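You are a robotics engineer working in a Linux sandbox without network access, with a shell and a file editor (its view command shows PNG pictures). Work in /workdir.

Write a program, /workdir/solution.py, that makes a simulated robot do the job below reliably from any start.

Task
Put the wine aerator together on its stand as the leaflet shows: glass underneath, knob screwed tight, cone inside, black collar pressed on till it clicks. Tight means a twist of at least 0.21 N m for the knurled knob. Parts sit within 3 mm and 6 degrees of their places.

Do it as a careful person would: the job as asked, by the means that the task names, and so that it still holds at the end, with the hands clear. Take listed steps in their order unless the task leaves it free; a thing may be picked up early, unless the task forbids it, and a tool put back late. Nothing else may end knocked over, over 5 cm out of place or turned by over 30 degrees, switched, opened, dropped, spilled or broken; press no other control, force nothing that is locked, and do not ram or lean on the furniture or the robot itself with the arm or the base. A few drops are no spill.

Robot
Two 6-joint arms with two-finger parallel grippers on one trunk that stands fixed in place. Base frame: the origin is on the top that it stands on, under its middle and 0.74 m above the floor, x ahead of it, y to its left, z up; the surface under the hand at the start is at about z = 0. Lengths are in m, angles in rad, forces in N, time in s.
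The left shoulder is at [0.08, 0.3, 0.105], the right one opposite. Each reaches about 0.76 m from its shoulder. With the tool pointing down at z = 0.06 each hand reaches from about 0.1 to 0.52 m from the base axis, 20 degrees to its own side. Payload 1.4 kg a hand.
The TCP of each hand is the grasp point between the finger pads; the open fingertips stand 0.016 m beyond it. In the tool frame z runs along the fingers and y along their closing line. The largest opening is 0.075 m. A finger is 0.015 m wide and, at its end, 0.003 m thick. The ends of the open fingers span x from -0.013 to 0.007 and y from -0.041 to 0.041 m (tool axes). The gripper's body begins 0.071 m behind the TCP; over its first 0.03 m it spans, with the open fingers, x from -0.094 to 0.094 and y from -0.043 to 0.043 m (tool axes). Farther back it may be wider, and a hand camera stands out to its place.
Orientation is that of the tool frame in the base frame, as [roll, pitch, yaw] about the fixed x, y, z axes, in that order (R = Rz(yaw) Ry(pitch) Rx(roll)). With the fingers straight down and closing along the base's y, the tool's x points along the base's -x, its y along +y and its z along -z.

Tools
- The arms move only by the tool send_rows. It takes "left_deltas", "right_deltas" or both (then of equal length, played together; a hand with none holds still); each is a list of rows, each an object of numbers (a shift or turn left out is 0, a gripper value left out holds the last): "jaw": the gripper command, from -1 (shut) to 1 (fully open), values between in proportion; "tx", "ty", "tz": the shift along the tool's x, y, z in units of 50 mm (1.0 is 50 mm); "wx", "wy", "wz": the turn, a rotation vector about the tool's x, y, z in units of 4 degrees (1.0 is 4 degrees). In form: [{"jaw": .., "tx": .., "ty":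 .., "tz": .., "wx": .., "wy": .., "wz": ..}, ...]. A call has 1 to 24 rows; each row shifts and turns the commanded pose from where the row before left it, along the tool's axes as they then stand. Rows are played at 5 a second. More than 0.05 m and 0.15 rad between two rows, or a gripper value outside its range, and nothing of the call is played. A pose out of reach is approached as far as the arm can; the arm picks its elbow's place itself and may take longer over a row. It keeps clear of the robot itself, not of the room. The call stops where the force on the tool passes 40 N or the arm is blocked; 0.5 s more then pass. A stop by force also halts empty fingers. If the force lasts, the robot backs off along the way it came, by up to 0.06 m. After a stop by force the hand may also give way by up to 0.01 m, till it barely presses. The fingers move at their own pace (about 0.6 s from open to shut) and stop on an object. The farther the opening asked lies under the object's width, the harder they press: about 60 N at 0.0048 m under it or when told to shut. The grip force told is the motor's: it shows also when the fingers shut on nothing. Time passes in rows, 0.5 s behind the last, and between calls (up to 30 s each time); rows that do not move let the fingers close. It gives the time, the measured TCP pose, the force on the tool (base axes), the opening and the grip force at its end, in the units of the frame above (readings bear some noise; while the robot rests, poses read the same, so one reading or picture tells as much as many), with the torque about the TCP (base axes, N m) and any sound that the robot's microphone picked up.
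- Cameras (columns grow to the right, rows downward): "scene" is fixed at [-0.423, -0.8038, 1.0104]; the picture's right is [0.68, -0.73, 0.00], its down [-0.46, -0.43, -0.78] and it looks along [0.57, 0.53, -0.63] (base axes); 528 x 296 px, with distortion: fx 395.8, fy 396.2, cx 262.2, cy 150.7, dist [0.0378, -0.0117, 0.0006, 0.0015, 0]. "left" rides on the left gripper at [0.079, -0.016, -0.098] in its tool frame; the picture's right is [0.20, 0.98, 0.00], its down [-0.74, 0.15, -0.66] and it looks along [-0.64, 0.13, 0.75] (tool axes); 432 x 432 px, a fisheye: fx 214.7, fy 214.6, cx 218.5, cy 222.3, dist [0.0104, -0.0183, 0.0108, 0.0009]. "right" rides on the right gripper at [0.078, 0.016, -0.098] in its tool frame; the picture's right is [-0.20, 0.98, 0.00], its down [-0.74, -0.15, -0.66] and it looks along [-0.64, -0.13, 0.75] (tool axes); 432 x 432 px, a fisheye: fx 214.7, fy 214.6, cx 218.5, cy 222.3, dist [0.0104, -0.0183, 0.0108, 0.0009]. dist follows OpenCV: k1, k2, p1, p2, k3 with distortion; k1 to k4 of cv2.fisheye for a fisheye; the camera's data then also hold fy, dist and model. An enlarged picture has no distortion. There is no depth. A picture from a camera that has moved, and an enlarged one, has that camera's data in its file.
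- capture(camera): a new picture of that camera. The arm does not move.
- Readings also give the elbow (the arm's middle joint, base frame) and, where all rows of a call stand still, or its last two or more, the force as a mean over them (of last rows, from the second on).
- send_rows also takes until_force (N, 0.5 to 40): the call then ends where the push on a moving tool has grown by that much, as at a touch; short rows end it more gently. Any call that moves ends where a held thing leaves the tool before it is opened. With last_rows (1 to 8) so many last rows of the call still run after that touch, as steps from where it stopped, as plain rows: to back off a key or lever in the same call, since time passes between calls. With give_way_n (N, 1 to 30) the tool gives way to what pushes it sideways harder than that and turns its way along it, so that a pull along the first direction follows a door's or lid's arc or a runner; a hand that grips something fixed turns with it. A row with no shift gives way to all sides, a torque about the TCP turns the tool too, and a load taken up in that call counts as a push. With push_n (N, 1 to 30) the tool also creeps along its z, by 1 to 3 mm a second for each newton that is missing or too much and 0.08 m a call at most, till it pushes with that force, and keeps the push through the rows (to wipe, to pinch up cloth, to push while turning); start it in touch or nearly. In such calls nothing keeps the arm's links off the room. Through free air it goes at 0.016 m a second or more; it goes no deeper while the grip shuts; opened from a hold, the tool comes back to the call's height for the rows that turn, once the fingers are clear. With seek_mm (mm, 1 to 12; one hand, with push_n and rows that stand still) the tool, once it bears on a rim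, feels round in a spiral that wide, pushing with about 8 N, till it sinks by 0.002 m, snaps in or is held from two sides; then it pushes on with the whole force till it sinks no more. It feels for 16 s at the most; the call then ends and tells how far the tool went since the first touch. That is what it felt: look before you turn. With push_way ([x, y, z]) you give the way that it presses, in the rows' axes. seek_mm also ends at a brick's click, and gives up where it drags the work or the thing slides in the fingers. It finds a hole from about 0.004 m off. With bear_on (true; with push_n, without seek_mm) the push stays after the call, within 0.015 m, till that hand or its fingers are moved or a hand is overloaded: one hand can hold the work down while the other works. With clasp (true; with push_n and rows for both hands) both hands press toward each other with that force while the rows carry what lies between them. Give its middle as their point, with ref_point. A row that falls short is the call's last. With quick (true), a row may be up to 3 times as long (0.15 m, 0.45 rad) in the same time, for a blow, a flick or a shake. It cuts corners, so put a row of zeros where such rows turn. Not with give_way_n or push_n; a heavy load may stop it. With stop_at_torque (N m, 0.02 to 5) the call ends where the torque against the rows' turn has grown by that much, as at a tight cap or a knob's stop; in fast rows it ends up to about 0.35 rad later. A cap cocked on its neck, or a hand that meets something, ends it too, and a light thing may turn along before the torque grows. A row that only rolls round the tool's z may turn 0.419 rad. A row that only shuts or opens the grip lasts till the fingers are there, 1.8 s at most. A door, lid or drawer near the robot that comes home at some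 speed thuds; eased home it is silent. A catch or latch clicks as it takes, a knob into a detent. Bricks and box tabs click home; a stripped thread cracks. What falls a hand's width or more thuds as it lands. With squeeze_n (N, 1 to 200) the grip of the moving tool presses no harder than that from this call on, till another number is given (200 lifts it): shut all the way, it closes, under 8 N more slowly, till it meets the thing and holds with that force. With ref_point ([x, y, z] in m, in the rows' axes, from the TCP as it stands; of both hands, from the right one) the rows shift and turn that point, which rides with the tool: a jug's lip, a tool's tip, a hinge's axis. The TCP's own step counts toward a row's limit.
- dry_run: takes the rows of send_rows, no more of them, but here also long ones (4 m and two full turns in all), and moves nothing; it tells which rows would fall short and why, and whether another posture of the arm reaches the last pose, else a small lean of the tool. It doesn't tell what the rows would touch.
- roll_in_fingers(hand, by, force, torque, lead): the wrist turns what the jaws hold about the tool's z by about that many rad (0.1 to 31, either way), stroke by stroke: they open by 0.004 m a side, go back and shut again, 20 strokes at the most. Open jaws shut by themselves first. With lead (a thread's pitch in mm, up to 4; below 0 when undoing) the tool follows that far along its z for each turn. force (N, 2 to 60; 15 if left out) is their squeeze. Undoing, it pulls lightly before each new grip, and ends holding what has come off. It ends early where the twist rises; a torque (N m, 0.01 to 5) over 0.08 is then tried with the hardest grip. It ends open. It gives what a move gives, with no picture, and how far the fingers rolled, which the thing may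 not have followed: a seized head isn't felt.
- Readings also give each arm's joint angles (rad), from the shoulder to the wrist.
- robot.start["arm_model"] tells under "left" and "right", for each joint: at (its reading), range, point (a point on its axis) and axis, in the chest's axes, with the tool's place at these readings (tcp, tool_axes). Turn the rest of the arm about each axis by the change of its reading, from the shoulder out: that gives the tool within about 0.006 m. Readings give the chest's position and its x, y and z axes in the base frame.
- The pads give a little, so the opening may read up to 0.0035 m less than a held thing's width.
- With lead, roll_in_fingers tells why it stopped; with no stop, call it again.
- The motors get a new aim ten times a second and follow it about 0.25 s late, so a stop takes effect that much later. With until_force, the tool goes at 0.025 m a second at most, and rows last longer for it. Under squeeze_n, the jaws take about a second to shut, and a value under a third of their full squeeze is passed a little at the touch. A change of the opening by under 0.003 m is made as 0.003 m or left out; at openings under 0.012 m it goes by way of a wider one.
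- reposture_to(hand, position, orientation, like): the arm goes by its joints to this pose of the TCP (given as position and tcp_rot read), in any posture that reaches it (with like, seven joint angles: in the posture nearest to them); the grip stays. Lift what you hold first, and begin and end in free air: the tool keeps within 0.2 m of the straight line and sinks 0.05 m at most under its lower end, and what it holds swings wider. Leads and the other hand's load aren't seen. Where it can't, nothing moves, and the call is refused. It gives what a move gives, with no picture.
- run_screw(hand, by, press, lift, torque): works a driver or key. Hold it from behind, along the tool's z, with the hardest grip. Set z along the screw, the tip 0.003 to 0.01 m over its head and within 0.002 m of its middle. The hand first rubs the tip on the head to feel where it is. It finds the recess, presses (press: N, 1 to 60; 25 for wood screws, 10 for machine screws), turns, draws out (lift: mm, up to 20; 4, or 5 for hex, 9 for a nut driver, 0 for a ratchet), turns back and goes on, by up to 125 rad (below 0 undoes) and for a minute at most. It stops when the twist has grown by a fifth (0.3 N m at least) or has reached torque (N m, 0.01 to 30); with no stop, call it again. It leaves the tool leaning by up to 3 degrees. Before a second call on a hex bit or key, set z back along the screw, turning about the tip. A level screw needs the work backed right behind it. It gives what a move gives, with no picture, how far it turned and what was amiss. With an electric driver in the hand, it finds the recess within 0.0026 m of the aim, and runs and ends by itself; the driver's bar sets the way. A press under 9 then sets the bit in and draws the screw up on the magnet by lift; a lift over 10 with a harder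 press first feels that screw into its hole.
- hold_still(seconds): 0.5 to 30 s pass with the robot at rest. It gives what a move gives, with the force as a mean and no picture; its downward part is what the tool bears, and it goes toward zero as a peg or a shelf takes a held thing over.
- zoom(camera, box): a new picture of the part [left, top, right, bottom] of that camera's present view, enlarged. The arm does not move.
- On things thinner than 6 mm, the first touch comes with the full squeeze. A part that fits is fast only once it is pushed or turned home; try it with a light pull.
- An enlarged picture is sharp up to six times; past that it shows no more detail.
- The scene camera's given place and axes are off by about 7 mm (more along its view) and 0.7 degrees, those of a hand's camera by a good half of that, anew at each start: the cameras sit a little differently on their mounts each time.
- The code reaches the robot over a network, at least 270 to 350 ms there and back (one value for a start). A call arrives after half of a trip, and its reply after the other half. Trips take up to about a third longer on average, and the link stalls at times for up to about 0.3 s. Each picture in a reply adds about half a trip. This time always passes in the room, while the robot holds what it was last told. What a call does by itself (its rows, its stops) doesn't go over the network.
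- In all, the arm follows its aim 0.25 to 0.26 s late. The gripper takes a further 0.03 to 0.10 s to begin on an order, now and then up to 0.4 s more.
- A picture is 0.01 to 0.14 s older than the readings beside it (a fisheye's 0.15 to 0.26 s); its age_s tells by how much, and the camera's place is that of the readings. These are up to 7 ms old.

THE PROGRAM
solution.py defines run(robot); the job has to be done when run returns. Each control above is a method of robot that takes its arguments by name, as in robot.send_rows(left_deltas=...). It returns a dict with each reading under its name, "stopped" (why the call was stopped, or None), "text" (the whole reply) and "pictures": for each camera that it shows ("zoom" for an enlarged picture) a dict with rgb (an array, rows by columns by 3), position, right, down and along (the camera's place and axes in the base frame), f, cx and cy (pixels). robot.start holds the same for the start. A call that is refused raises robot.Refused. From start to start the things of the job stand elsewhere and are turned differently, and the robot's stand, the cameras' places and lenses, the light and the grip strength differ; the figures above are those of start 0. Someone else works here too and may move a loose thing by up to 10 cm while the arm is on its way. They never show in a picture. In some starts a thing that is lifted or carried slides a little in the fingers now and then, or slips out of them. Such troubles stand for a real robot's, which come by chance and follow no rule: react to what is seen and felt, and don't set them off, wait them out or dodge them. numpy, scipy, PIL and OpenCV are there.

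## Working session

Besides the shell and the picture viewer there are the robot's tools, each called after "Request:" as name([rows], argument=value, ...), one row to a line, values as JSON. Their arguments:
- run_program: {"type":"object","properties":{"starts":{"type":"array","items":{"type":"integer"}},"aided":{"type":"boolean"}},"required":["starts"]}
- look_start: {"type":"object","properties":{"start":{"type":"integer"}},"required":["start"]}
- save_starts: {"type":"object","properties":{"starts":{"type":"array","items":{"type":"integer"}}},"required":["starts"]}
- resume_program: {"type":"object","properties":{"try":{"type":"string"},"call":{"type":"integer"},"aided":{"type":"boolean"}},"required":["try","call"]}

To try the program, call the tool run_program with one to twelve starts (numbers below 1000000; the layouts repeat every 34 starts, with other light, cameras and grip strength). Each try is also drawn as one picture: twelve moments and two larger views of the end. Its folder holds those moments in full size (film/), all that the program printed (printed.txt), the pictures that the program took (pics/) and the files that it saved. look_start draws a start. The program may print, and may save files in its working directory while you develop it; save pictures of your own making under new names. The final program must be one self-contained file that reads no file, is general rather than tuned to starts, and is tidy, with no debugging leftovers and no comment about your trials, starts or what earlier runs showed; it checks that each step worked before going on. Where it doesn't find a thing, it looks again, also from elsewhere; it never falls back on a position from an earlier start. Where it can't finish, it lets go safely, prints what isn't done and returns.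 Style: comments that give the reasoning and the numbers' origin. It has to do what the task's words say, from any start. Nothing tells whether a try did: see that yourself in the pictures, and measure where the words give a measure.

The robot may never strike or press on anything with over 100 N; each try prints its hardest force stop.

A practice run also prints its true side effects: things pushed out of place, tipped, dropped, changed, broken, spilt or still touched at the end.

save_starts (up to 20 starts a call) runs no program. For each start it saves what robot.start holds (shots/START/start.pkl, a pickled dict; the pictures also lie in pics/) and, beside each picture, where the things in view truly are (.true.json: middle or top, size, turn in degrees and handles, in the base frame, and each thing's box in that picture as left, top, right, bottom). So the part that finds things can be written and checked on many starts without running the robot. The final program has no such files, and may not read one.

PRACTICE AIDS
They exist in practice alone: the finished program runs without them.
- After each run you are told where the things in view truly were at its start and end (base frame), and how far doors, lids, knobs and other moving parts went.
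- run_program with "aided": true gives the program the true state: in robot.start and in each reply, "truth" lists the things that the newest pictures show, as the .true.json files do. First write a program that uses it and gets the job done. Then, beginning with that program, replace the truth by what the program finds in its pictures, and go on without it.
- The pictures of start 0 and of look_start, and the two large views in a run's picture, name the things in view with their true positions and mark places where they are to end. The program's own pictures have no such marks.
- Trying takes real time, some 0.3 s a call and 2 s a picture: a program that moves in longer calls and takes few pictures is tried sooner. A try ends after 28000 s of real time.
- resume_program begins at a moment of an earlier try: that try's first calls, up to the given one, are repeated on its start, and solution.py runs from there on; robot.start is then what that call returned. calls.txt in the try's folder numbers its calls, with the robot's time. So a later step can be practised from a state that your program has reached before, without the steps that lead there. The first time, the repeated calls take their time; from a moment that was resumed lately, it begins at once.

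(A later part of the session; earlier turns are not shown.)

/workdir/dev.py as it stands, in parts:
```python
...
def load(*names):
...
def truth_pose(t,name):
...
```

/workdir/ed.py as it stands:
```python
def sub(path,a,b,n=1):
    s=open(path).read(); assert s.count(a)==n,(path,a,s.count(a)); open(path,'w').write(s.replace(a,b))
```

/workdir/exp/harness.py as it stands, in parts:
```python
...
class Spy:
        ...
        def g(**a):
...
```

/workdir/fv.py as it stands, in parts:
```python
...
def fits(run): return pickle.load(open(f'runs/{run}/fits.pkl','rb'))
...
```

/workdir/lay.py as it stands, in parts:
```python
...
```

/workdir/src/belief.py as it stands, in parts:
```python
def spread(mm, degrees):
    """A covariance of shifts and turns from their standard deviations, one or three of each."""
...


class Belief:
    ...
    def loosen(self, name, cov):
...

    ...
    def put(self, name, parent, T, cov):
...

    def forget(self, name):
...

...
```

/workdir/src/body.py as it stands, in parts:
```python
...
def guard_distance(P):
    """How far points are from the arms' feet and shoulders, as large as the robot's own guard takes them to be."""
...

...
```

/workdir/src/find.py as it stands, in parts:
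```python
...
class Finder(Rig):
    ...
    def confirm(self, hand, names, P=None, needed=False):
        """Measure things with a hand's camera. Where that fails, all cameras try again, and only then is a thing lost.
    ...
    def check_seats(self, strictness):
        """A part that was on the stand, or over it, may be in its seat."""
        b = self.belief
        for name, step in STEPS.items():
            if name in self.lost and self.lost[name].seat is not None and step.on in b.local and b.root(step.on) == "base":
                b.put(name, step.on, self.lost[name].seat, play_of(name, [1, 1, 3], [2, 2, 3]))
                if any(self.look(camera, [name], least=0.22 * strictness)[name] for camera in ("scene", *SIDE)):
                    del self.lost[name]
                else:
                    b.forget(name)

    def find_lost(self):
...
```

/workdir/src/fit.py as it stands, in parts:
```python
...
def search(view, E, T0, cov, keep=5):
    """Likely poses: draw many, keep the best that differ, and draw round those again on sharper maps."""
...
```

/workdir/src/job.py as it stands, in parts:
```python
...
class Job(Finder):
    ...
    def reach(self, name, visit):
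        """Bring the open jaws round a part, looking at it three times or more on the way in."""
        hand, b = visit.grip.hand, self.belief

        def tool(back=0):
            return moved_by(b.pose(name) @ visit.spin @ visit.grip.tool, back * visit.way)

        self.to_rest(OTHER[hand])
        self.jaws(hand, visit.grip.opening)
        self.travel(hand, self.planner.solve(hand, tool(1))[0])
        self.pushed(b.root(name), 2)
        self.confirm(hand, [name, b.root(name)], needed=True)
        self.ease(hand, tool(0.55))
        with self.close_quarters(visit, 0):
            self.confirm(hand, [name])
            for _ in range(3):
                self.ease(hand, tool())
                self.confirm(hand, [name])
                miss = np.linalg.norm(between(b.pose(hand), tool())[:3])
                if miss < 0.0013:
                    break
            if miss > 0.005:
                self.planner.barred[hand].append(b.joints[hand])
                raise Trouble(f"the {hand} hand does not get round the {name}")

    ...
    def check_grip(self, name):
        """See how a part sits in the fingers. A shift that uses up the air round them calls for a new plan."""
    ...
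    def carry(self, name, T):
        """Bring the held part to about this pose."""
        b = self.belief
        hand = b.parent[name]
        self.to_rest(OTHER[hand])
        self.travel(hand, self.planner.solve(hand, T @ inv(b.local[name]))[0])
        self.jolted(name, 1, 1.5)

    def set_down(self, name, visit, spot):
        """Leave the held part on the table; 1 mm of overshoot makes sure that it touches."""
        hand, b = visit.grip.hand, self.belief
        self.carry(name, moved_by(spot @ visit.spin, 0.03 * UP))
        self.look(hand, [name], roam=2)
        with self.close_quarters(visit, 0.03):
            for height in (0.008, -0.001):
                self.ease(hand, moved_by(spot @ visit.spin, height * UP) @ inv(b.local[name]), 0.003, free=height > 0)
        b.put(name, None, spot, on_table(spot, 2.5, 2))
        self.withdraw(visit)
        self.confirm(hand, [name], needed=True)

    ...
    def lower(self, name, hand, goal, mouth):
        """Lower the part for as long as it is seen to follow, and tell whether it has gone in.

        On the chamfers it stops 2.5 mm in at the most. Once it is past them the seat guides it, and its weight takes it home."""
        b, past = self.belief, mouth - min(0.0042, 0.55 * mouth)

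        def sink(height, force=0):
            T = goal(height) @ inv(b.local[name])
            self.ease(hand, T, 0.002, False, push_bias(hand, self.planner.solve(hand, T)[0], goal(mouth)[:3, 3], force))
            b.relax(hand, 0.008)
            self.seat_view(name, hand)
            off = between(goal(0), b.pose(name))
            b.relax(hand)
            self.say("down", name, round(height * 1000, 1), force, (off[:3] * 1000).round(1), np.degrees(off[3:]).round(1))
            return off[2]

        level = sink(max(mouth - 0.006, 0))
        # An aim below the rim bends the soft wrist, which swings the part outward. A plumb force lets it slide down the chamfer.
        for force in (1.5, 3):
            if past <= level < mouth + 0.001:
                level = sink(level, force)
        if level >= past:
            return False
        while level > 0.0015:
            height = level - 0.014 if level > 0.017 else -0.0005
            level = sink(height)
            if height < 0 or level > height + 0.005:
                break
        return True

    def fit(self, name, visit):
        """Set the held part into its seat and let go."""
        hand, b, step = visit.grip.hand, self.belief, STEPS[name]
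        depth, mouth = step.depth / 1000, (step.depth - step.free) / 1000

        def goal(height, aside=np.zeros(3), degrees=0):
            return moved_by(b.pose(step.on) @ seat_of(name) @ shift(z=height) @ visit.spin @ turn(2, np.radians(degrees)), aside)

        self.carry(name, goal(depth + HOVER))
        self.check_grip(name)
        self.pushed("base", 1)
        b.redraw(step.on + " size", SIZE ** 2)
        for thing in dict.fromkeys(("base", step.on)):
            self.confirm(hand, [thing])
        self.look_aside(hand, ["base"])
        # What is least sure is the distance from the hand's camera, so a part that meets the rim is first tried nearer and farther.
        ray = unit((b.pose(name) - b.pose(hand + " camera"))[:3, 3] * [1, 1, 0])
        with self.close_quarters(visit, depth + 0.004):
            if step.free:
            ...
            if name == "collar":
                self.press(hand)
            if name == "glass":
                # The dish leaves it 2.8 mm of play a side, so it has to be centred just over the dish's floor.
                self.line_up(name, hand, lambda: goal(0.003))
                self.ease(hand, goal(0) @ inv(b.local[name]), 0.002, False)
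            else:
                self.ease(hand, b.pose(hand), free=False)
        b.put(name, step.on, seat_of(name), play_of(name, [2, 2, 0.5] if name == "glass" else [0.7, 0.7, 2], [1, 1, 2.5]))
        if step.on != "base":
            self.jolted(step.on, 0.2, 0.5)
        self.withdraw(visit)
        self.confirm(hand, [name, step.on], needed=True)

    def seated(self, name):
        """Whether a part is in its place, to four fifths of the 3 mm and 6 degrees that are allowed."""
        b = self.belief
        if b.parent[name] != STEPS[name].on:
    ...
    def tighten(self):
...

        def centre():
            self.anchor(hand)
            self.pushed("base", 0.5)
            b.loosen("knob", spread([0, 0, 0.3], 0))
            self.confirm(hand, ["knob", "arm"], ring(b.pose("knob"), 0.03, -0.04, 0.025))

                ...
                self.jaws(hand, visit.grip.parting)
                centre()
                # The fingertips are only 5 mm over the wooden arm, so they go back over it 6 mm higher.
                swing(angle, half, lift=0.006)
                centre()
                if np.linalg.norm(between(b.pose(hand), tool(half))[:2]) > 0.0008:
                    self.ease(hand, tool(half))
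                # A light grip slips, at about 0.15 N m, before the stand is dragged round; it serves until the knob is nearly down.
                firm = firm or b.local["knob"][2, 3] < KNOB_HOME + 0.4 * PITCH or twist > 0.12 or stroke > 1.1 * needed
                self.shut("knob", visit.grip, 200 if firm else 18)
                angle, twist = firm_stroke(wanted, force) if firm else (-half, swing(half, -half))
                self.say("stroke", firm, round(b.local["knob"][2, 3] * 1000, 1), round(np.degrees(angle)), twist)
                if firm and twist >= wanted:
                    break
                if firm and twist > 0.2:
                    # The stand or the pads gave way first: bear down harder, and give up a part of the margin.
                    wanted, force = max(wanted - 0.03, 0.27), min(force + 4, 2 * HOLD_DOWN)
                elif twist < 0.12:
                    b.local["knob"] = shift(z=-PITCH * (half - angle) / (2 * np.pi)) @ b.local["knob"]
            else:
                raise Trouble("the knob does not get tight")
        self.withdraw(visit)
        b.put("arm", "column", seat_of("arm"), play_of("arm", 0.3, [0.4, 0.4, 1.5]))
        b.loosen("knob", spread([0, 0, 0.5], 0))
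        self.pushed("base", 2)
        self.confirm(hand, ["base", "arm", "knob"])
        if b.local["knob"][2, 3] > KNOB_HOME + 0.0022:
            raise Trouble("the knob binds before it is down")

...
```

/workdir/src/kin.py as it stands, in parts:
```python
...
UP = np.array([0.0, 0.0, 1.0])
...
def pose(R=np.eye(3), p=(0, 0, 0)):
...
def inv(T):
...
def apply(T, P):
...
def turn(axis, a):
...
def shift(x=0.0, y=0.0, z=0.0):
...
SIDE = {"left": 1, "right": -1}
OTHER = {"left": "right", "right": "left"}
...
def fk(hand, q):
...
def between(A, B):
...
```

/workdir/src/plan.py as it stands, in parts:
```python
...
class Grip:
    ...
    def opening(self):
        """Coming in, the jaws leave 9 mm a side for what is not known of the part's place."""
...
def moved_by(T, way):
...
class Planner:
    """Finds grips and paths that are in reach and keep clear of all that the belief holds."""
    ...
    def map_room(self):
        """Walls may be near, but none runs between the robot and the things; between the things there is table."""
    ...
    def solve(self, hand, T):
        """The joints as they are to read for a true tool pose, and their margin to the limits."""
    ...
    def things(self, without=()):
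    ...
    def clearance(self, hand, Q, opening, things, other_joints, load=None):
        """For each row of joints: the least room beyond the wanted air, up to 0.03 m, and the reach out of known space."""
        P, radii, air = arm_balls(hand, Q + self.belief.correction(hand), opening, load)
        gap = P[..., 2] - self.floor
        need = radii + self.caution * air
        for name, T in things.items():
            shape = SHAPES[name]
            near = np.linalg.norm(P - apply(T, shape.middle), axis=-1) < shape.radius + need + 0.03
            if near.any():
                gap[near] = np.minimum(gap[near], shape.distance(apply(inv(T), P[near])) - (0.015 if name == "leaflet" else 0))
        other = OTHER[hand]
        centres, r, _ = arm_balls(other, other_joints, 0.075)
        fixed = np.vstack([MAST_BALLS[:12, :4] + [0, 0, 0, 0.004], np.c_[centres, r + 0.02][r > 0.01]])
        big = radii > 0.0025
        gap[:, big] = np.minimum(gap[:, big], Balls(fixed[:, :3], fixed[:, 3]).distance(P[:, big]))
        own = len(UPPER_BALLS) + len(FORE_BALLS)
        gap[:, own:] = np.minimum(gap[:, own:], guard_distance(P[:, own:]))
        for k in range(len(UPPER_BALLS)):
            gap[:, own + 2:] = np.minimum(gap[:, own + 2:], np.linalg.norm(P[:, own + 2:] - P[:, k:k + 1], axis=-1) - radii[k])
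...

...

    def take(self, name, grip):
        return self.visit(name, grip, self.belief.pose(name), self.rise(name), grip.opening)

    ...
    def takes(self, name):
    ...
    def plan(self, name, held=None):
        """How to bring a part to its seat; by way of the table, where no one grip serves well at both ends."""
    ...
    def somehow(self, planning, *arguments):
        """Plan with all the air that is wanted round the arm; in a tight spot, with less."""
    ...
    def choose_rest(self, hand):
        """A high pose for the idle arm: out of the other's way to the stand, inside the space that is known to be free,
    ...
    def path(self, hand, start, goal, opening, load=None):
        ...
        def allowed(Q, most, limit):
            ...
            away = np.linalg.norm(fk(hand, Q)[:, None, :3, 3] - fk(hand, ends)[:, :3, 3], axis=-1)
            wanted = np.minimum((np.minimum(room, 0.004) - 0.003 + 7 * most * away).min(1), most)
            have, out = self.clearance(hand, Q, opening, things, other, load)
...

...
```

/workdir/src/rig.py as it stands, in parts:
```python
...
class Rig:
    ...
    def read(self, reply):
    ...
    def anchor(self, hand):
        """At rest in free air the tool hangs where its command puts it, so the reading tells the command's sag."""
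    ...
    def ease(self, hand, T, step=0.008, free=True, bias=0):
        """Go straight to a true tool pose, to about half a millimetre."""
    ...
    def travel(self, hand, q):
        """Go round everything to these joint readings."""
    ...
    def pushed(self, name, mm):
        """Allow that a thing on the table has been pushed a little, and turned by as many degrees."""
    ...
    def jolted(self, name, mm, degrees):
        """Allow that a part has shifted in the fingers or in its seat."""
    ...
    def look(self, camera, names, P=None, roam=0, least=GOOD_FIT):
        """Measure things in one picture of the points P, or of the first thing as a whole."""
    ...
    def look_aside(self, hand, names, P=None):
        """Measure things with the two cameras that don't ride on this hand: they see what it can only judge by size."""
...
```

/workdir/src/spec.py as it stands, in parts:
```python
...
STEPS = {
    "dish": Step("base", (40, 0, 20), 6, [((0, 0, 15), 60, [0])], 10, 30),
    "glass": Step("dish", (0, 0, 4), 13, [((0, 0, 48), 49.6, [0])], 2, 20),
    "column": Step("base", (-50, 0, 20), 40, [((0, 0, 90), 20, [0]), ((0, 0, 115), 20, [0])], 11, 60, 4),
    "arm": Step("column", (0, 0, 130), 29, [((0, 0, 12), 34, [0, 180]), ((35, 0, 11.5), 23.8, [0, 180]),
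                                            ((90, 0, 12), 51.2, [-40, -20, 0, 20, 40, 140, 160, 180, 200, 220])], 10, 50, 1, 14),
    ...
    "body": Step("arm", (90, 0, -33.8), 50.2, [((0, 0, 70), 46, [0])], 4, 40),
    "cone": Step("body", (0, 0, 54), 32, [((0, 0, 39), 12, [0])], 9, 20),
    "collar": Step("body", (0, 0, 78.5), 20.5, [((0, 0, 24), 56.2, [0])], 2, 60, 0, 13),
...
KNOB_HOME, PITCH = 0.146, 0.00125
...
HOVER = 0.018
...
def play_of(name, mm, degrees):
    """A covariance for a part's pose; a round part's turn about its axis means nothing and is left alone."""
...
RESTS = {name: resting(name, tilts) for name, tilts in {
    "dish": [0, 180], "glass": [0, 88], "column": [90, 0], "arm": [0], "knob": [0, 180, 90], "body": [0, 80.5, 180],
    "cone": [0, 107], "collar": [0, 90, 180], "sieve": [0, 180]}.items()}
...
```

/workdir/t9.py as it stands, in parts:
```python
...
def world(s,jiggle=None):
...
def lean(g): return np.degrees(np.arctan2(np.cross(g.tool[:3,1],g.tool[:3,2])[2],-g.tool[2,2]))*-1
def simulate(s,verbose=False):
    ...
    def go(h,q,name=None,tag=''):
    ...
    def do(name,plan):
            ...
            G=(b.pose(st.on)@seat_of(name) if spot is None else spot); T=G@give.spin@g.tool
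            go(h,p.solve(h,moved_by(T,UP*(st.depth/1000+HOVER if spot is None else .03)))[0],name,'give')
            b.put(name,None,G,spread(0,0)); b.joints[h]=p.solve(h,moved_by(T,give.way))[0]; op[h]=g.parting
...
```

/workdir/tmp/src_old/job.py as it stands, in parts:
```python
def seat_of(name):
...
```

```bash
cd /workdir && cat > t45.py <<'E'
import glob,re,sys
for f in sorted(glob.glob('runs/04[0-9]_start*/log.txt')):
    L=[l for l in open(f) if ' down ' in l or 'seated?' in l or l.startswith('Trouble')]
    seq=[]
    for l in L:
        if ' down ' in l and not l.startswith('Trouble'):
            m=re.search(r'down (\w+) (\S+) (\S+) \[(.*?)\] \[(.*?)\]',l); seq.append((m[1],float(m[2]),float(m[3]),[float(x) for x in m[4].split()],[float(x) for x in m[5].split()]))
        elif seq:
            if seq[-1][3][2]>2.5 or len(seq)>{'column':4,'body':5,'cone':3,'collar':2,'arm':2}.get(seq[0][0],2): print(f[5:-8],seq[0][0],' '.join('%g/%g>%g(%.0f)'%(s[1],s[2],s[3][2],(s[4][0]**2+s[4][1]**2)**.5) for s in seq[-9:]),'|',l.strip()[18:70])
            seq=[]
E
python t45.py
```

```text
040_start15 column 34/0>37.9(1) 37.9/1.5>34.5(0) 20.5/0>17.9(1) 3.9/0>2.9(0) -0.5/0>0.4(0) | seated? column [-0.1 -0.  -0.6] [ 0.3 -0.1 -0.1]
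040_start15 arm 9/0>9.5(1) -0.5/0>3.4(1) | seated? arm [0.  0.6 0.7] [-0.9  0.3  1.7]
040_start15 collar 1.5/0>8.6(1) 1.5/0>8(2) 8/1.5>1.5(1) -0.5/0>0.5(0) | seated? collar [-0.5 -0.1  0.2] [ 0.1 -0.4 -0. ]
040_start16 column 34/0>36.8(0) 36.8/1.5>36.3(0) 36.3/3>33.1(0) 19.1/0>21.2(0) 7.2/0>8.6(0) -0.5/0>1.4(0) | seated? column [ 0.1 -0.  -0. ] [-0.1 -0.1 -0.3]
040_start17 column 34/0>36.6(0) 36.6/1.5>33.3(0) 19.3/0>19.6(0) 5.6/0>6.1(0) -0.5/0>0.2(0) | seated? column [-0.  -0.2 -0.3] [ 0.5 -0.1  0. ]
040_start17 knob 0/0>5.3(1) 5.3/1.5>6(1) 6/3>8(0) 0/0>7.3(1) 0/0>2.2(0) -0.5/0>2.1(0) | seated? knob [-0.   0.4  0.2] [-0.2 -0.1  0. ]
040_start19 column 34/0>37.4(1) 37.4/1.5>35.1(0) 21.1/0>21.1(0) 7.1/0>6.6(0) -0.5/0>3(0) | seated? column [-0.1 -0.  -0.2] [ 0.2 -0.1  0. ]
040_start20 column 34/0>36.4(0) 36.4/1.5>32.3(0) 18.3/0>18.3(0) 4.3/0>4.5(0) -0.5/0>0.2(0) | seated? column [ 0.  -0.  -0.2] [ 0.1 -0.1  0.1]
040_start22 column 34/0>36.4(0) 36.4/1.5>32.6(0) 18.6/0>18.6(0) 4.6/0>3.9(0) -0.5/0>-0.1(0) | seated? column [-0.  -0.  -0.3] [ 0.  -0.1 -0.1]
041_start23 column 34/0>37.5(1) 37.5/1.5>31.9(1) 17.9/0>18.1(0) 4.1/0>5.5(0) -0.5/0>2.2(0) | seated? column [ 0.   0.1 -0.1] [ 0.2  0.1 -0.1]
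042_start24 column 34/0>36.5(0) 36.5/1.5>32.7(1) 18.7/0>19.4(0) 5.4/0>8(0) -0.5/0>2.8(0) | seated? column [-0.  -0.  -0.2] [-0.  -0.   0.1]
042_start24 arm 9/0>12.8(1) 12.8/1.5>1.7(2) -0.5/0>2.6(4) | seated? arm [-0.   0.1 -0.4] [-0.1  0.6  0. ]
042_start25 column 34/0>37.5(0) 37.5/1.5>35(0) 21/0>21.4(0) 7.4/0>8.4(0) -0.5/0>1.2(0) | seated? column [-0.1  0.   0.2] [-0.1  0.2  0.1]
042_start25 cone 26/0>27.9(1) 27.9/1.5>22.8(1) 8.8/0>11.2(0) -0.5/0>1.7(0) | seated? cone [-0.  -0.   0.4] [-0.1 -0.   0. ]
042_start26 glass 7/0>8.7(0) -0.5/0>13.9(5) |  can't be lined up with its seat
042_start26 glass 7/0>8.8(0) 8.8/1.5>4.3(1) -0.5/0>1.8(1) | seated? glass [-0.9 -0.4  0.2] [-0.2  0.5  0. ]
042_start26 knob 0/0>8.2(2) 0/0>8(2) 0/0>8.2(2) 0/0>7.9(1) 0/0>7.9(2) 0/0>7.9(1) 0/0>7.9(2) 0/0>8(2) | stands on the rim of its seat
042_start26 knob 0/0>8(2) 0/0>8(2) 0/0>8.1(2) 0/0>8(2) 0/0>8(2) 0/0>8.1(1) 0/0>8.1(2) 0/0>8.1(1) | stands on the rim of its seat
042_start26 knob 0/0>5.5(1) 5.5/1.5>6.6(1) 6.6/3>6.7(1) 0/0>6.2(1) 6.2/1.5>6.6(0) 6.6/3>6.7(0) 0/0>2(0) -0.5/0>0.6(1) |  seated? knob [-0.3  0.  -0.3] [-0.4 -0.4  0. ]
042_start27 column 34/0>36.2(0) 36.2/1.5>32.5(0) 18.5/0>19.3(0) 5.3/0>6.7(0) -0.5/0>0.4(0) | seated? column [ 0.1 -0.1 -0.2] [0.3 0.  0.3]
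042_start28 sieve 5.9/0>8(0) 8/1.5>5.1(1) -0.5/0>3.3(0) | seated? sieve [ 0.2 -0.1  0. ] [-0.1  0.   0. ]
042_start29 column 34/0>36.5(0) 36.5/1.5>33.3(1) 19.3/0>20.5(0) 6.5/0>7.1(0) -0.5/0>0.5(1) | seated? column [-0.   0.1 -0.1] [-0.4  0.   0.1]
042_start29 sieve 5.9/0>10.4(0) 10.4/1.5>7.6(2) -0.5/0>3.6(1) | seated? sieve [-0.4 -0.2  0.5] [ 0.1 -0.1 -0. ]
042_start30 column 34/0>36.5(0) 36.5/1.5>33.1(1) 19.1/0>18.7(0) 4.7/0>4.7(1) -0.5/0>0.2(0) | seated? column [-0.1  0.1 -1.3] [ 0.2 -0.1  0.4]
042_start31 column 34/0>37(0) 37/1.5>34.8(0) 20.8/0>20.4(0) 6.4/0>6.4(0) -0.5/0>0.6(0) | seated? column [ 0.1 -0.1 -0.3] [ 0.2 -0.2  0.4]
042_start32 column 34/0>36(1) 36/1.5>33.9(0) 19.9/0>21.8(0) 7.8/0>9.5(0) -0.5/0>0.2(0) | seated? column [-0.1  0.2  0.2] [-0.6 -0.   1.3]
042_start32 collar 1.5/0>7.2(2) 7.2/1.5>2.5(1) -0.5/0>0.7(0) | seated? collar [-0.1  0.1 -0.6] [0.1 0.  0. ]
042_start33 column 34/0>36.8(0) 36.8/1.5>33.1(0) 19.1/0>18.2(0) 4.2/0>4.3(0) -0.5/0>0.9(0) | seated? column [-0.   0.1 -0.8] [ 0.2  0.2 -0.1]
042_start35 column 34/0>36.9(0) 36.9/1.5>32.8(0) 18.8/0>20(0) 6/0>7.4(0) -0.5/0>2.8(0) | seated? column [ 0.  -0.1 -0. ] [-0.1  0.1 -1.3]
042_start35 body 44.2/0>46.8(0) 46.8/1.5>41.6(1) 27.6/0>30.3(0) 16.3/0>17.7(0) 3.7/0>2.7(0) -0.5/0>1.2(0) | seated? body [ 0.  -0.4  0.1] [0.2 0.4 0. ]
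042_start35 cone 26/0>29(1) 29/1.5>20.7(1) 6.7/0>7.1(4) -0.5/0>0.6(0) | seated? cone [ 0.3 -0.   0.3] [0.  0.2 0. ]
043_start102 glass 7/0>9.9(1) 9.9/1.5>6.4(1) -0.5/0>1.2(1) | seated? glass [0.3 0.5 0.2] [ 0.6  0.2 -0. ]
043_start102 column 34/0>37.6(1) 37.6/1.5>36.7(0) 36.7/3>34.1(0) 20.1/0>22.6(0) 8.6/0>10.1(0) -0.5/0>0.8(0) | seated? column [ 0.1  0.  -0.1] [ 0.2  0.2 -0.2]
043_start103 column 34/0>36.4(0) 36.4/1.5>27.2(1) 13.2/0>16.1(0) -0.5/0>4.6(1) | seated? column [-0.1  0.1 -0.2] [-0.1 -0.2 -0.8]
043_start104 column 34/0>36.6(0) 36.6/1.5>33.7(0) 19.7/0>20.2(0) 6.2/0>7.4(0) -0.5/0>1.1(0) | seated? column [-0.   0.2  1.2] [-0.5  0.1  0.1]
043_start105 column 34/0>36.5(0) 36.5/1.5>33.8(0) 19.8/0>18.8(0) 4.8/0>3.7(0) -0.5/0>0.3(0) | seated? column [-0.   0.  -0.1] [ 0.1 -0.  -0.2]
043_start106 glass 7/0>10.5(1) 10.5/1.5>10.6(0) 10.6/3>10.2(0) 7/0>10.3(1) 10.3/1.5>10.2(0) 10.2/3>9.9(0) 7/0>10.4(1) 10.4/1.5>10.6(0) 10.6/3>9.9(0) |  stands on the rim of its seat
043_start106 glass 7/0>10.1(1) 10.1/1.5>9.8(0) 9.8/3>9.6(0) 7/0>10.7(1) 10.7/1.5>10.3(0) 10.3/3>9.6(0) 7/0>10.2(0) 10.2/1.5>10.3(0) 10.3/3>10.4(0) |  stands on the rim of its seat
043_start106 glass 7/0>10.7(1) 10.7/1.5>10.8(0) 10.8/3>10.7(0) 7/0>10.5(1) 10.5/1.5>10.6(0) 10.6/3>10.6(0) 7/0>10.4(1) 10.4/1.5>10.6(0) 10.6/3>10.6(0) |  stands on the rim of its seat
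043_start106 glass 7/0>10.7(1) 10.7/1.5>10.8(0) 10.8/3>10.9(0) 7/0>10.8(1) 10.8/1.5>10.9(0) 10.9/3>10.8(0) 7/0>10.8(1) 10.8/1.5>11(0) 11/3>11(0) |  stands on the rim of its seat
043_start106 glass 7/0>10.5(1) 10.5/1.5>10.8(0) 10.8/3>10.8(0) 7/0>10.5(1) 10.5/1.5>10.8(0) 10.8/3>11(0) 7/0>10.3(1) 10.3/1.5>10.5(1) 10.5/3>10.6(1) |  stands on the rim of its seat
043_start106 glass 7/0>10.5(1) 10.5/1.5>10.8(0) 10.8/3>10.8(0) 7/0>10.6(1) 10.6/1.5>10.8(1) 10.8/3>11(1) 7/0>10.5(1) 10.5/1.5>10.7(0) 10.7/3>10.8(0) |  stands on the rim of its seat
043_start107 column 34/0>37.6(1) 37.6/1.5>34.5(1) 20.5/0>20.1(0) 6.1/0>6.3(0) -0.5/0>0.5(0) | seated? column [-0.2 -0.  -1.4] [ 0.4 -0.1 -1.1]
043_start108 column 34/0>37.3(1) 37.3/1.5>34.6(0) 20.6/0>19.6(0) 5.6/0>4.1(0) -0.5/0>0.4(0) | seated? column [ 0.1  0.  -0.2] [ 0.   0.2 -1.2]
043_start109 arm 9/0>11.7(1) 11.7/1.5>10(1) -0.5/0>8.3(4) | seated? arm [0.  0.2 2.3] [1.2 1.  0.2]
043_start112 dish 3.7/1.5>3.3(0) 3.3/3>3.2(0) 0/0>3.7(1) 3.7/1.5>3.3(0) 3.3/3>3.3(0) 0/0>3.1(1) 3.1/1.5>3.1(1) 3.1/3>2.4(1) -0.5/0>2.3(1) | seated? dish [-0.5 -0.5  1. ] [ 0.1 -0.3 -0. ]
043_start113 column 34/0>38.2(1) 38.2/1.5>36.4(0) 36.4/3>29.2(1) 15.2/0>19(0) 5/0>6.1(0) -0.5/0>3.3(0) | seated? column [ 0.1 -0.  -0.3] [ 0.1  0.1 -0.1]
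043_start113 arm 9/0>8.3(0) -0.5/0>4.8(1) | seated? arm [-0.3  0.  -0.9] [0.2 1.7 0.3]
```

```bash
cd /workdir && export OMP_NUM_THREADS=1 OPENBLAS_NUM_THREADS=1; ulimit -v 2500000; cat > t46.py <<'E'
from t37 import *
import glob
for r in sorted(glob.glob('runs/04[023]_start*')):
    F=pickle.load(open(r+'/fits.pkl','rb')); t=F[-1]['truth']
    if t['sieve']['centre'][2]<.1: continue
    B=truth_pose(t['base'],'base'); B[2,3]=0; loc=lambda n:1000*apply(inv(B),np.array(t[n]['centre']))
    w=lambda a:(a+45)%90-45
    print(r[5:].ljust(13),'yaw col %3d arm %3d'%(w(t['column']['yaw']-t['base']['yaw']),w(t['arm']['yaw']-t['base']['yaw'])),'tilt',t['column']['tilt'],t['arm']['tilt'],'knob',(loc('knob')-[-50,0,177]).round(1),'body',(loc('body')-[40,0,159.2]).round(1),'sieve',(loc('sieve')-[40,0,238]).round(1),'glass',(loc('glass')-[40,0,61]).round(1))
E
timeout 500 python t46.py; ls start0 start0/pics; python -c "
import json;d=json.load(open('shots/0/pics/000_scene.true.json'));print(json.dumps(d)[:1200])"
```

```text
040_start12   yaw col   0 arm  -1 tilt 1 1 knob [1. 1. 1.] body [ 1.   0.  -0.2] sieve [ 1.  0. -1.] glass [ 3. -2.  0.]
040_start14   yaw col   0 arm   0 tilt 1 1 knob [ 1.5 -1.1  1. ] body [ 1.2 -1.  -0.2] sieve [ 1.2 -1.  -1. ] glass [0.4 1.1 0. ]
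040_start15   yaw col   0 arm   0 tilt 1 1 knob [1. 0. 1.] body [ 1.   0.  -0.2] sieve [ 2.  1. -1.] glass [2. 0. 0.]
040_start16   yaw col   0 arm  -1 tilt 1 1 knob [1.  0.1 1. ] body [ 1.  -0.3 -0.2] sieve [ 1.  -0.3 -1. ] glass [-0.   0.7  0. ]
040_start17   yaw col   0 arm   0 tilt 1 1 knob [ 1.  -1.4  1. ] body [ 1.2 -1.1 -0.2] sieve [ 1.2 -2.1 -1. ] glass [ 2.2 -2.1  0. ]
040_start18   yaw col   0 arm  -1 tilt 1 1 knob [1.  0.1 1. ] body [ 1.  -1.3 -0.2] sieve [ 2.  -0.3 -1. ] glass [-0.   1.7  0. ]
040_start19   yaw col   0 arm  -1 tilt 1 1 knob [1.  0.2 1. ] body [ 0.8 -0.5 -0.2] sieve [ 0.8 -0.5 -1. ] glass [-0.5  2.9  0. ]
040_start20   yaw col   0 arm  -1 tilt 1 1 knob [ 1.7 -0.1  1. ] body [ 1.1 -3.  -0.2] sieve [ 2.5 -2.6 -1. ] glass [-1.1 -0.7  0. ]
040_start21   yaw col   0 arm  -1 tilt 1 1 knob [1.3 0.4 1. ] body [ 0.6 -0.7 -0.2] sieve [ 1.6 -0.5 -1. ] glass [ 2.9 -2.3  0. ]
040_start22   yaw col   0 arm  -1 tilt 1 1 knob [1.1 1.  1. ] body [ 1.1 -0.7 -0.2] sieve [ 1.8 -1.3 -1. ] glass [-0.4  0.7  0. ]
042_start24   yaw col   0 arm  -1 tilt 1 1 knob [1.8 0.6 1. ] body [ 1.1 -0.1 -0.2] sieve [ 2.1 -0.1 -1. ] glass [ 0.1 -0.2  0. ]
042_start25   yaw col   0 arm   0 tilt 1 1 knob [ 1.  -0.3  1. ] body [ 1.   0.6 -0.2] sieve [ 1.   0.6 -1. ] glass [1.  0.6 0. ]
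042_start27   yaw col   0 arm  -1 tilt 1 1 knob [ 0.8 -0.4  1. ] body [ 1.1 -2.2 -0.2] sieve [ 2.6 -1.  -1. ] glass [ 1.2 -0.8  0. ]
042_start28   yaw col   0 arm   0 tilt 1 1 knob [1.5 0.2 1. ] body [ 0.9 -0.3 -0.2] sieve [ 1.8 -0.7 -1. ] glass [0.3 1.  0. ]
042_start29   yaw col   0 arm  -1 tilt 1 1 knob [1.2 0.  0. ] body [ 1.3 -2.1 -0.2] sieve [ 1.5 -3.4 -1. ] glass [-0.3 -0.9  0. ]
042_start30   yaw col   0 arm   0 tilt 1 1 knob [0.7 0.1 1. ] body [ 0.2 -0.2 -0.2] sieve [ 0.3  0.8 -1. ] glass [0.3 0.8 0. ]
042_start31   yaw col   0 arm   0 tilt 1 1 knob [ 1.5 -0.6  1. ] body [ 1.6 -0.5 -0.2] sieve [ 2.7 -1.3 -1. ] glass [-0.2 -1.8  0. ]
042_start32   yaw col   0 arm  -1 tilt 1 1 knob [1.3 0.5 1. ] body [ 0.6 -0.1 -0.2] sieve [ 1.6 -0.2 -1. ] glass [0.8 0.9 0. ]
042_start33   yaw col   0 arm  -1 tilt 1 1 knob [ 1.  -0.2  1. ] body [ 1.2 -1.5 -0.2] sieve [ 1.2 -1.5 -1. ] glass [ 1.2 -1.5  0. ]
042_start35   yaw col   0 arm  -1 tilt 1 1 knob [ 1.2 -0.4  1. ] body [ 0.4 -1.4 -0.2] sieve [ 0.5 -2.8 -1. ] glass [ 1.1 -0.7  0. ]
043_start102  yaw col   0 arm   0 tilt 1 1 knob [ 1.2 -0.1  1. ] body [ 2.1  0.3 -0.2] sieve [ 3.4  0.7 -1. ] glass [ 1.6 -0.6  0. ]
043_start103  yaw col   0 arm  -1 tilt 1 1 knob [ 1.2 -0.4  1. ] body [ 1.8 -1.3 -0.2] sieve [ 2.6 -2.  -1. ] glass [ 0.4 -1.4  0. ]
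043_start104  yaw col   0 arm  -1 tilt 1 1 knob [ 1.2 -0.1  1. ] body [ 0.7 -1.2 -0.2] sieve [ 0.7 -1.2 -1. ] glass [-1.   0.3  0. ]
043_start105  yaw col   0 arm  -1 tilt 1 1 knob [1. 1. 1.] body [ 1.   0.  -0.2] sieve [ 1.  0. -1.] glass [1. 1. 0.]
043_start107  yaw col   0 arm  -1 tilt 1 1 knob [ 1.  -0.9  1. ] body [ 1.  -2.3 -0.2] sieve [ 2.  -2.3 -1. ] glass [ 2.  -1.3  0. ]
043_start108  yaw col   0 arm   0 tilt 1 1 knob [ 1.7 -1.   1. ] body [ 1.8 -0.7 -0.2] sieve [ 1.6 -1.7 -1. ] glass [-0.2 -0.3  0. ]
043_start109  yaw col   0 arm  -2 tilt 1 1 knob [1.7 0.9 1. ] body [ 1.3 -3.  -0.2] sieve [ 1.3 -3.  -1. ] glass [ 1.6 -1.6  0. ]
043_start110  yaw col   0 arm   0 tilt 1 1 knob [ 1.9 -0.6  1. ] body [ 1.4 -0.2 -0.2] sieve [ 2.4 -0.5 -1. ] glass [0.5 0.2 0. ]
043_start112  yaw col   0 arm   0 tilt 1 1 knob [0.3 0.1 1. ] body [ 0.5  0.  -0.2] sieve [ 0.5  0.  -1. ] glass [ 0.3 -1.4  0. ]
043_start113  yaw col   0 arm  -1 tilt 1 1 knob [1.5 0.3 1. ] body [ 0.6 -1.4 -0.2] sieve [ 0.6 -1.4 -1. ] glass [-0.7  0.5  0. ]
start0:
pics

start0/pics:
000_left.json
000_left.png
000_right.json
000_right.png
000_scene.json
000_scene.png
{"time_s": 0.0, "things": [{"name": "slate base", "centre": [0.355, 0.024, 0.03], "size": [0.18, 0.11, 0.06], "yaw": -62.0, "tilt": 0, "foot_top_z": [0.0, 0.06], "box": [217, 156, 266, 186]}, {"name": "drip dish", "centre": [0.272, 0.314, 0.009], "size": [0.06, 0.06, 0.017], "yaw": 172.0, "tilt": 0, "foot_top_z": [0.0, 0.017], "box": [173, 143, 188, 155]}, {"name": "small tasting glass", "centre": [0.368, -0.24, 0.037], "size": [0.052, 0.051, 0.074], "yaw": -19.0, "tilt": 0, "foot_top_z": [0.0, 0.074], "box": [294, 185, 310, 210]}, {"name": "square column", "centre": [0.171, 0.145, 0.01], "size": [0.02, 0.02, 0.159], "yaw": 90.0, "tilt": 90, "foot_top_z":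 [0.0, 0.02], "box": [171, 167, 201, 191]}, {"name": "wooden arm", "centre": [0.175, -0.076, 0.008], "size": [0.132, 0.05, 0.016], "yaw": -15.0, "tilt": 0, "foot_top_z": [0.0, 0.017], "box": [208, 198, 243, 223]}, {"name": "aerator body", "centre": [0.202, -0.16, 0.043], "size": [0.046, 0.046, 0.086], "yaw": -178.0, "tilt": 0, "foot_top_z": [0.0, 0.086], "box": [243, 197, 257, 223]}, {"name": "spreader cone", "centre": [0.561, -0.203, 0.023], "size": [0.036, 0.036, 0.045], "yaw": 127.0, "tilt": 0, "foot_top_z": [0.0, 0.045], "box":
```

```bash
cd /workdir && export OMP_NUM_THREADS=1 OPENBLAS_NUM_THREADS=1; ulimit -v 2500000; cp -r src src_043; python - <<'E'
from ed import sub
sub('src/plan.py','''np.minimum(gap[:, own:], guard_distance(P[:, own:]))''','''np.minimum(gap[:, own:], guard_distance(P[:, own:]) + 0.012 * (1 - self.caution))''')
sub('src/plan.py','''(np.minimum(room, 0.004) - 0.003 + 7 * most * away)''','''(room - 0.003 + 7 * most * away)''')
sub('src/plan.py','''    def take(self, name, grip):''','''    def above(self, hand, T, opening):
        """The joints for a pose 30 mm over this one, or for as far up as the arm has the reach and the room."""
        Q, margin = self.solve(hand, moved_by(T, np.outer([0, 0.01, 0.02, 0.03], UP)))
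        room = self.clearance(hand, Q, opening, self.things(), self.belief.joints[OTHER[hand]])[0]
        return Q[np.cumprod((margin > 0.05) & (room > 0))[1:].sum()]

    def take(self, name, grip):''')
sub('src/job.py','''        """Bring the held part to about this pose."""''','''        """Bring the held part to about this pose. It may slide down on the way, so it arrives higher and is looked at there."""''')
sub('src/job.py','''        self.travel(hand, self.planner.solve(hand, T @ inv(b.local[name]))[0])
        self.jolted(name, 1, 1.5)
''','''        self.travel(hand, self.planner.above(hand, T @ inv(b.local[name]), self.opening[hand]))
        self.jolted(name, 1, 1.5)
        self.check_grip(name)
        self.ease(hand, T @ inv(b.local[name]))
''')
sub('src/job.py','''        self.look(hand, [name], roam=2)
        with self.close''','''        with self.close''')
sub('src/job.py','''        self.carry(name, goal(depth + HOVER))
        self.check_grip(name)
''','''        self.carry(name, goal(depth + HOVER))
''')
sub('src/job.py','''        level = sink(max(mouth - 0.006, 0))
        # An aim below the rim bends the soft wrist, which swings the part outward. A plumb force lets it slide down the chamfer.
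        for force in (1.5, 3):
            if past <= level < mouth + 0.001:
                level = sink(level, force)
        if level >= past:
            return False
        while level > 0.0015:
            height = level - 0.014 if level > 0.017 else -0.0005
            level = sink(height)
            if height < 0 or level > height + 0.005:
                break
        return True
''','''        def coax(level, wanted):
            """An aim below where the part stands bends the soft wrist and cocks it. A plumb force lets it slide on."""
            for force in (1.5, 3):
                if wanted <= level < mouth + 0.001:
                    level = sink(level, force)
            return level

        level = coax(sink(max(mouth - 0.006, 0)), past)
        if level >= past:
            return False
        while level > 0.0015:
            height = level - 0.014 if level > 0.017 else -0.0005
            level = sink(height)
            if height < 0 or level > height + 0.005:
                break
        coax(level, 0.004)
        return True
''')
sub('src/job.py','''        b.put(name, step.on, seat_of(name), play_of(name, [2, 2, 0.5] if name == "glass" else [0.7, 0.7, 2], [1, 1, 2.5]))
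''','''        # A part that is let go short of its seat drops home, or else it sticks, cocked.
        short = max(1000 * between(goal(0), b.pose(name))[2] - 2, 0)
        play = [2, 2, 0.5] if name == "glass" else [0.7, 0.7, 2 + short]
        b.put(name, step.on, seat_of(name), play_of(name, play, np.array([1, 1, 2.5]) + 0.5 * short))
''')
sub('src/job.py','''        self.confirm(hand, [name, step.on], needed=True)

    def seated''','''        self.confirm(hand, [name, step.on], needed=True)
        if short > 1 or not self.seated(name):
            self.look_aside(hand, [name, step.on])

    def seated''')
sub('src/job.py','''        def centre():
            self.anchor(hand)''','''        def gap():
            """How far the knob still is over the wooden arm: both show in one picture, so no error of the hand comes in."""
            return (inv(b.pose("arm")) @ b.pose("knob"))[2, 3] - (KNOB_HOME - seat_of("arm")[2, 3])

        def centre():
            self.anchor(hand)''')
sub('src/job.py','''b.local["knob"][2, 3] < KNOB_HOME + 0.4 * PITCH or''','''gap() < 0.4 * PITCH or''')
sub('src/job.py','''round(b.local["knob"][2, 3] * 1000, 1), round''','''round(gap() * 1000, 1), round''')
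sub('src/job.py','''        b.loosen("knob", spread([0, 0, 0.5], 0))
        self.pushed("base", 2)
        self.confirm(hand, ["base", "arm", "knob"])
        if b.local["knob"][2, 3] > KNOB_HOME + 0.0022:''','''        b.put("knob", "column", shift(z=KNOB_HOME), play_of("knob", [0.3, 0.3, 3], 0.5))
        self.pushed("base", 2)
        self.confirm(hand, ["base", "arm", "knob"])
        if gap() > 0.0022:''')
sub('src/find.py','''        """A part that was on the stand, or over it, may be in its seat."""''','''        """A part that was on the stand, or over it, may be in its seat. A fit that lies under the seat has found the empty seat's rim."""''')
sub('src/find.py','''                b.put(name, step.on, self.lost[name].seat, play_of(name, [1, 1, 3], [2, 2, 3]))
                if any(self.look(camera, [name], least=0.22 * strictness)[name] for camera in ("scene", *SIDE)):
                    del self.lost[name]
                else:
                    b.forget(name)
''','''                kept, seat = copy.deepcopy(vars(b)), self.lost[name].seat
                b.put(name, step.on, seat, play_of(name, [1, 1, 3], [2, 2, 3]))
                seen = [self.look(camera, [name], least=0.22 * strictness)[name] for camera in ("scene", *SIDE)]
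                if any(seen) and b.local[name][2, 3] > min(seat[2, 3], KNOB_HOME) - 0.003:
                    del self.lost[name]
                else:
                    vars(b).update(kept)
''')
sub('t9.py',"go(h,p.solve(h,moved_by(T,UP*(st.depth/1000+HOVER if spot is None else .03)))[0],name,'give')","q0=p.solve(h,moved_by(T,UP*(st.depth/1000+HOVER if spot is None else .03)))[0]; q1=p.above(h,moved_by(T,UP*(st.depth/1000+HOVER if spot is None else .03)),g.width); up=fk(h,q1)[2,3]-fk(h,q0)[2,3]; o.append('up%.0f'%(1000*up)) if up<.025 else 0; go(h,q1,name,'give')")
E
(timeout 560 python t9.py $(seq 0 16) > tmp/t9a.txt &  timeout 560 python t9.py $(seq 17 33) > tmp/t9b.txt; wait); cat tmp/t9a.txt tmp/t9b.txt | awk '{n=gsub(/up[0-9-]+/,"&"); printf "%s ups=%d %s %s | ",$1,n,(/NOPATH|FAIL|NOSTROKE/?$0:""),$NF}'
```

```text
0 ups=1  12s | 1 ups=7  19s | 2 ups=1  18s | 3 ups=0  19s | 4 ups=1  14s | 5 ups=0  14s | 6 ups=0  20s | 7 ups=0  15s | 8 ups=0  13s | 9 ups=0  21s | 10 ups=1  19s | 11 ups=0  21s | 12 ups=2  14s | 13 ups=0  16s | 14 ups=2  15s | 15 ups=1  17s | 16 ups=2  14s | 17 ups=0  10s | 18 ups=2  14s | 19 ups=1  14s | 20 ups=0  14s | 21 ups=2  15s | 22 ups=0  19s | 23 ups=2  13s | 24 ups=2  13s | 25 ups=0  12s | 26 ups=2  11s | 27 ups=1  19s | 28 ups=2  16s | 29 ups=1  20s | 30 ups=1  23s | 31 ups=0  16s | 32 ups=1  17s | 33 ups=0  15s | 
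```

```bash
cd /workdir && export OMP_NUM_THREADS=1 OPENBLAS_NUM_THREADS=1; ulimit -v 2500000; cat > t47.py <<'E'
from t9 import *
def tumble(s,name,k,rng):
    b=world(s); p=Planner(b); p.map_room()
    for h in SIDE: p.choose_rest(h); b.joints[h]=p.rest[h]
    for o in itertools.takewhile(name.__ne__,STEPS): b.put(o,STEPS[o].on,seat_of(o),spread(0,0))
    at=b.pose(name)[:3,3]*[1,1,0]
    b.put(name,None,pose(p=at)@turn(2,rng.uniform(0,6.28))@RESTS[name][k],spread(0,0)); o=[]
    for _ in range(3):
        plan=p.somehow(p.plan,name)
        if plan is None: o.append('FAIL(takes %d)'%len(p.takes(name))); break
        o.append('%s%s%+d %.1f'%('' if plan.spot is None else '~',plan.take.grip.hand[0],round(lean(plan.take.grip)),plan.cost))
        if plan.spot is None: break
        b.put(name,None,plan.spot,spread(0,0))
    return ' '.join(o)
rng=np.random.default_rng(1)
for name,k in [(a.split(':')[0],int(a.split(':')[1])) for a in sys.argv[1:]]:
    print(name,k,' | '.join(tumble(s,name,k,rng) for s in (0,2,3,4,5,6,7,8,10,11)),flush=True)
E
(timeout 560 python t47.py glass:1 knob:2 body:1 dish:1 sieve:1 > tmp/a.txt & timeout 560 python t47.py cone:1 collar:1 knob:1 body:2 collar:2 > tmp/b.txt; wait); cat tmp/a.txt tmp/b.txt
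```

```text
glass 1 FAIL(takes 2) | r+53 2.2 | r+53 3.9 | r+48 2.7 | FAIL(takes 4) | r+60 3.3 | FAIL(takes 4) | FAIL(takes 1) | FAIL(takes 0) | r-42 4.4
knob 2 FAIL(takes 0) | l+88 3.3 | r+68 2.5 | l-42 5.1 | l+88 3.3 | l+88 3.1 | r-85 7.5 | FAIL(takes 0) | l+76 4.1 | l+88 2.6
body 1 r+60 2.2 | r+88 5.1 | r+68 3.5 | r-42 4.9 | r+43 1.6 | r+43 2.3 | r+88 7.6 | r+43 3.1 | l+68 5.2 | r-70 6.4
dish 1 FAIL(takes 0) | FAIL(takes 0) | FAIL(takes 0) | FAIL(takes 0) | FAIL(takes 0) | FAIL(takes 0) | FAIL(takes 0) | FAIL(takes 0) | FAIL(takes 0) | FAIL(takes 0)
sieve 1 FAIL(takes 0) | FAIL(takes 0) | FAIL(takes 0) | FAIL(takes 0) | FAIL(takes 0) | FAIL(takes 0) | FAIL(takes 0) | FAIL(takes 0) | FAIL(takes 0) | FAIL(takes 0)
cone 1 FAIL(takes 0) | FAIL(takes 0) | FAIL(takes 0) | FAIL(takes 0) | FAIL(takes 0) | FAIL(takes 0) | FAIL(takes 0) | FAIL(takes 0) | FAIL(takes 0) | FAIL(takes 0)
collar 1 r+48 2.1 | r+53 3.5 | r+53 2.6 | r+68 3.7 | r+48 1.9 | FAIL(takes 0) | r+88 6.1 | r+76 3.7 | r-70 6.1 | r-70 6.5
knob 1 FAIL(takes 0) | FAIL(takes 0) | FAIL(takes 0) | FAIL(takes 0) | FAIL(takes 0) | FAIL(takes 0) | FAIL(takes 0) | FAIL(takes 0) | FAIL(takes 0) | FAIL(takes 0)
body 2 FAIL(takes 0) | FAIL(takes 0) | FAIL(takes 0) | FAIL(takes 0) | FAIL(takes 0) | FAIL(takes 0) | FAIL(takes 0) | FAIL(takes 0) | FAIL(takes 0) | FAIL(takes 0)
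collar 2 FAIL(takes 0) | FAIL(takes 0) | FAIL(takes 0) | FAIL(takes 0) | FAIL(takes 0) | FAIL(takes 0) | FAIL(takes 0) | FAIL(takes 0) | FAIL(takes 0) | FAIL(takes 0)
```

```bash
cd /workdir && export OMP_NUM_THREADS=1 OPENBLAS_NUM_THREADS=1; ulimit -v 2500000; cat > t48.py <<'E'
import glob,re,pickle
from t37 import *
runs=sorted(glob.glob('runs/0[34][0-9]_start*/log.txt')); n=0
for f in runs:
    L=open(f).read().split('\n'); name=None
    if any('plan dish' in l for l in L): n+=1
    for i,l in enumerate(L):
        m=re.search(r' (plan|rescue) (\w+)',l)
        if m: name=m[2]
        m=re.search(r'TEXT (\d+) stopped in row (\d+).*left the tool',l)
        if m:
            c=int(m[1]); 
            try: F=pickle.load(open(f[:-7]+'fits.pkl','rb'))
            except Exception: print(f,name,c); continue
            a=[x['truth'][name] for x in F if x['call']<c and name in x.get('truth',{})]; z=[x['truth'][name] for x in F if x['call']>c+3 and name in x.get('truth',{})][:6]
            held=[x for x in F if x['call']<c][-1]
            print(f[5:-8],name,'call',c,'row',m[2],'before',a and a[-1]['centre'],'after',z and (z[-1]['centre'],z[-1]['tilt']))
print(n,'runs')
E
timeout 560 python t48.py
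```

```text
040_start19 sieve call 661 row 7 before [0.485, -0.189, 0.012] after ([0.483, -0.19, 0.012], 0)
040_start21 knob call 286 row 4 before [0.092, -0.048, 0.038] after ([0.101, -0.055, 0.011], 0)
040_start22 column call 242 row 5 before [0.257, 0.355, 0.034] after ([0.262, 0.348, 0.01], 90)
042_start26 column call 907 row 4 before [0.265, 0.15, 0.03] after ([0.269, 0.149, 0.01], 90)
042_start27 dish call 108 row 12 before [0.416, 0.26, 0.037] after ([0.398, 0.176, 0.009], 0)
042_start31 dish call 142 row 9 before [0.338, 0.227, 0.009] after ([0.337, 0.231, 0.009], 0)
042_start32 sieve call 730 row 12 before [0.412, -0.142, 0.012] after ([0.407, -0.145, 0.012], 0)
043_start106 dish call 53 row 4 before [0.426, 0.239, 0.035] after ([0.426, 0.241, 0.009], 0)
043_start111 arm call 269 row 11 before [0.243, 0.069, 0.008] after ([0.239, 0.069, 0.008], 0)
043_start111 arm call 296 row 6 before [0.238, 0.069, 0.036] after ([0.224, 0.037, 0.008], 0)
47 runs
```

```bash
cd /workdir && export OMP_NUM_THREADS=1 OPENBLAS_NUM_THREADS=1; ulimit -v 2500000; python - <<'E'
from ed import sub
sub('src/spec.py','[((0, 0, 39), 12, [0])]','[((0, 0, 39), 12, [0]), ((0, 0, 25), 12, [0])]')
sub('src/spec.py','[((0, 0, 48), 49.6, [0])]','[((0, 0, 48), 49.6, [0]), ((0, 0, 62), 50.7, [0])]')
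E
(timeout 560 python t47.py glass:1  > tmp/a.txt & timeout 560 python t47.py cone:1 cone:0 > tmp/b.txt; wait); cat tmp/a.txt tmp/b.txt
```

```text
glass 1 FAIL(takes 3) | r+53 2.2 | r+53 3.9 | r+48 2.7 | FAIL(takes 7) | r+60 3.3 | l-55 5.4 | FAIL(takes 2) | FAIL(takes 0) | r-42 4.4
cone 1 FAIL(takes 0) | FAIL(takes 3) | FAIL(takes 3) | FAIL(takes 3) | FAIL(takes 0) | FAIL(takes 0) | FAIL(takes 4) | FAIL(takes 2) | FAIL(takes 0) | FAIL(takes 3)
cone 0 r+36 0.9 | l+43 0.7 | l+43 1.0 | l+36 0.7 | r+36 1.0 | l+36 0.9 | l+36 0.4 | l+36 0.5 | ~r+10 5.7 r+36 0.6 | r+36 1.6
```

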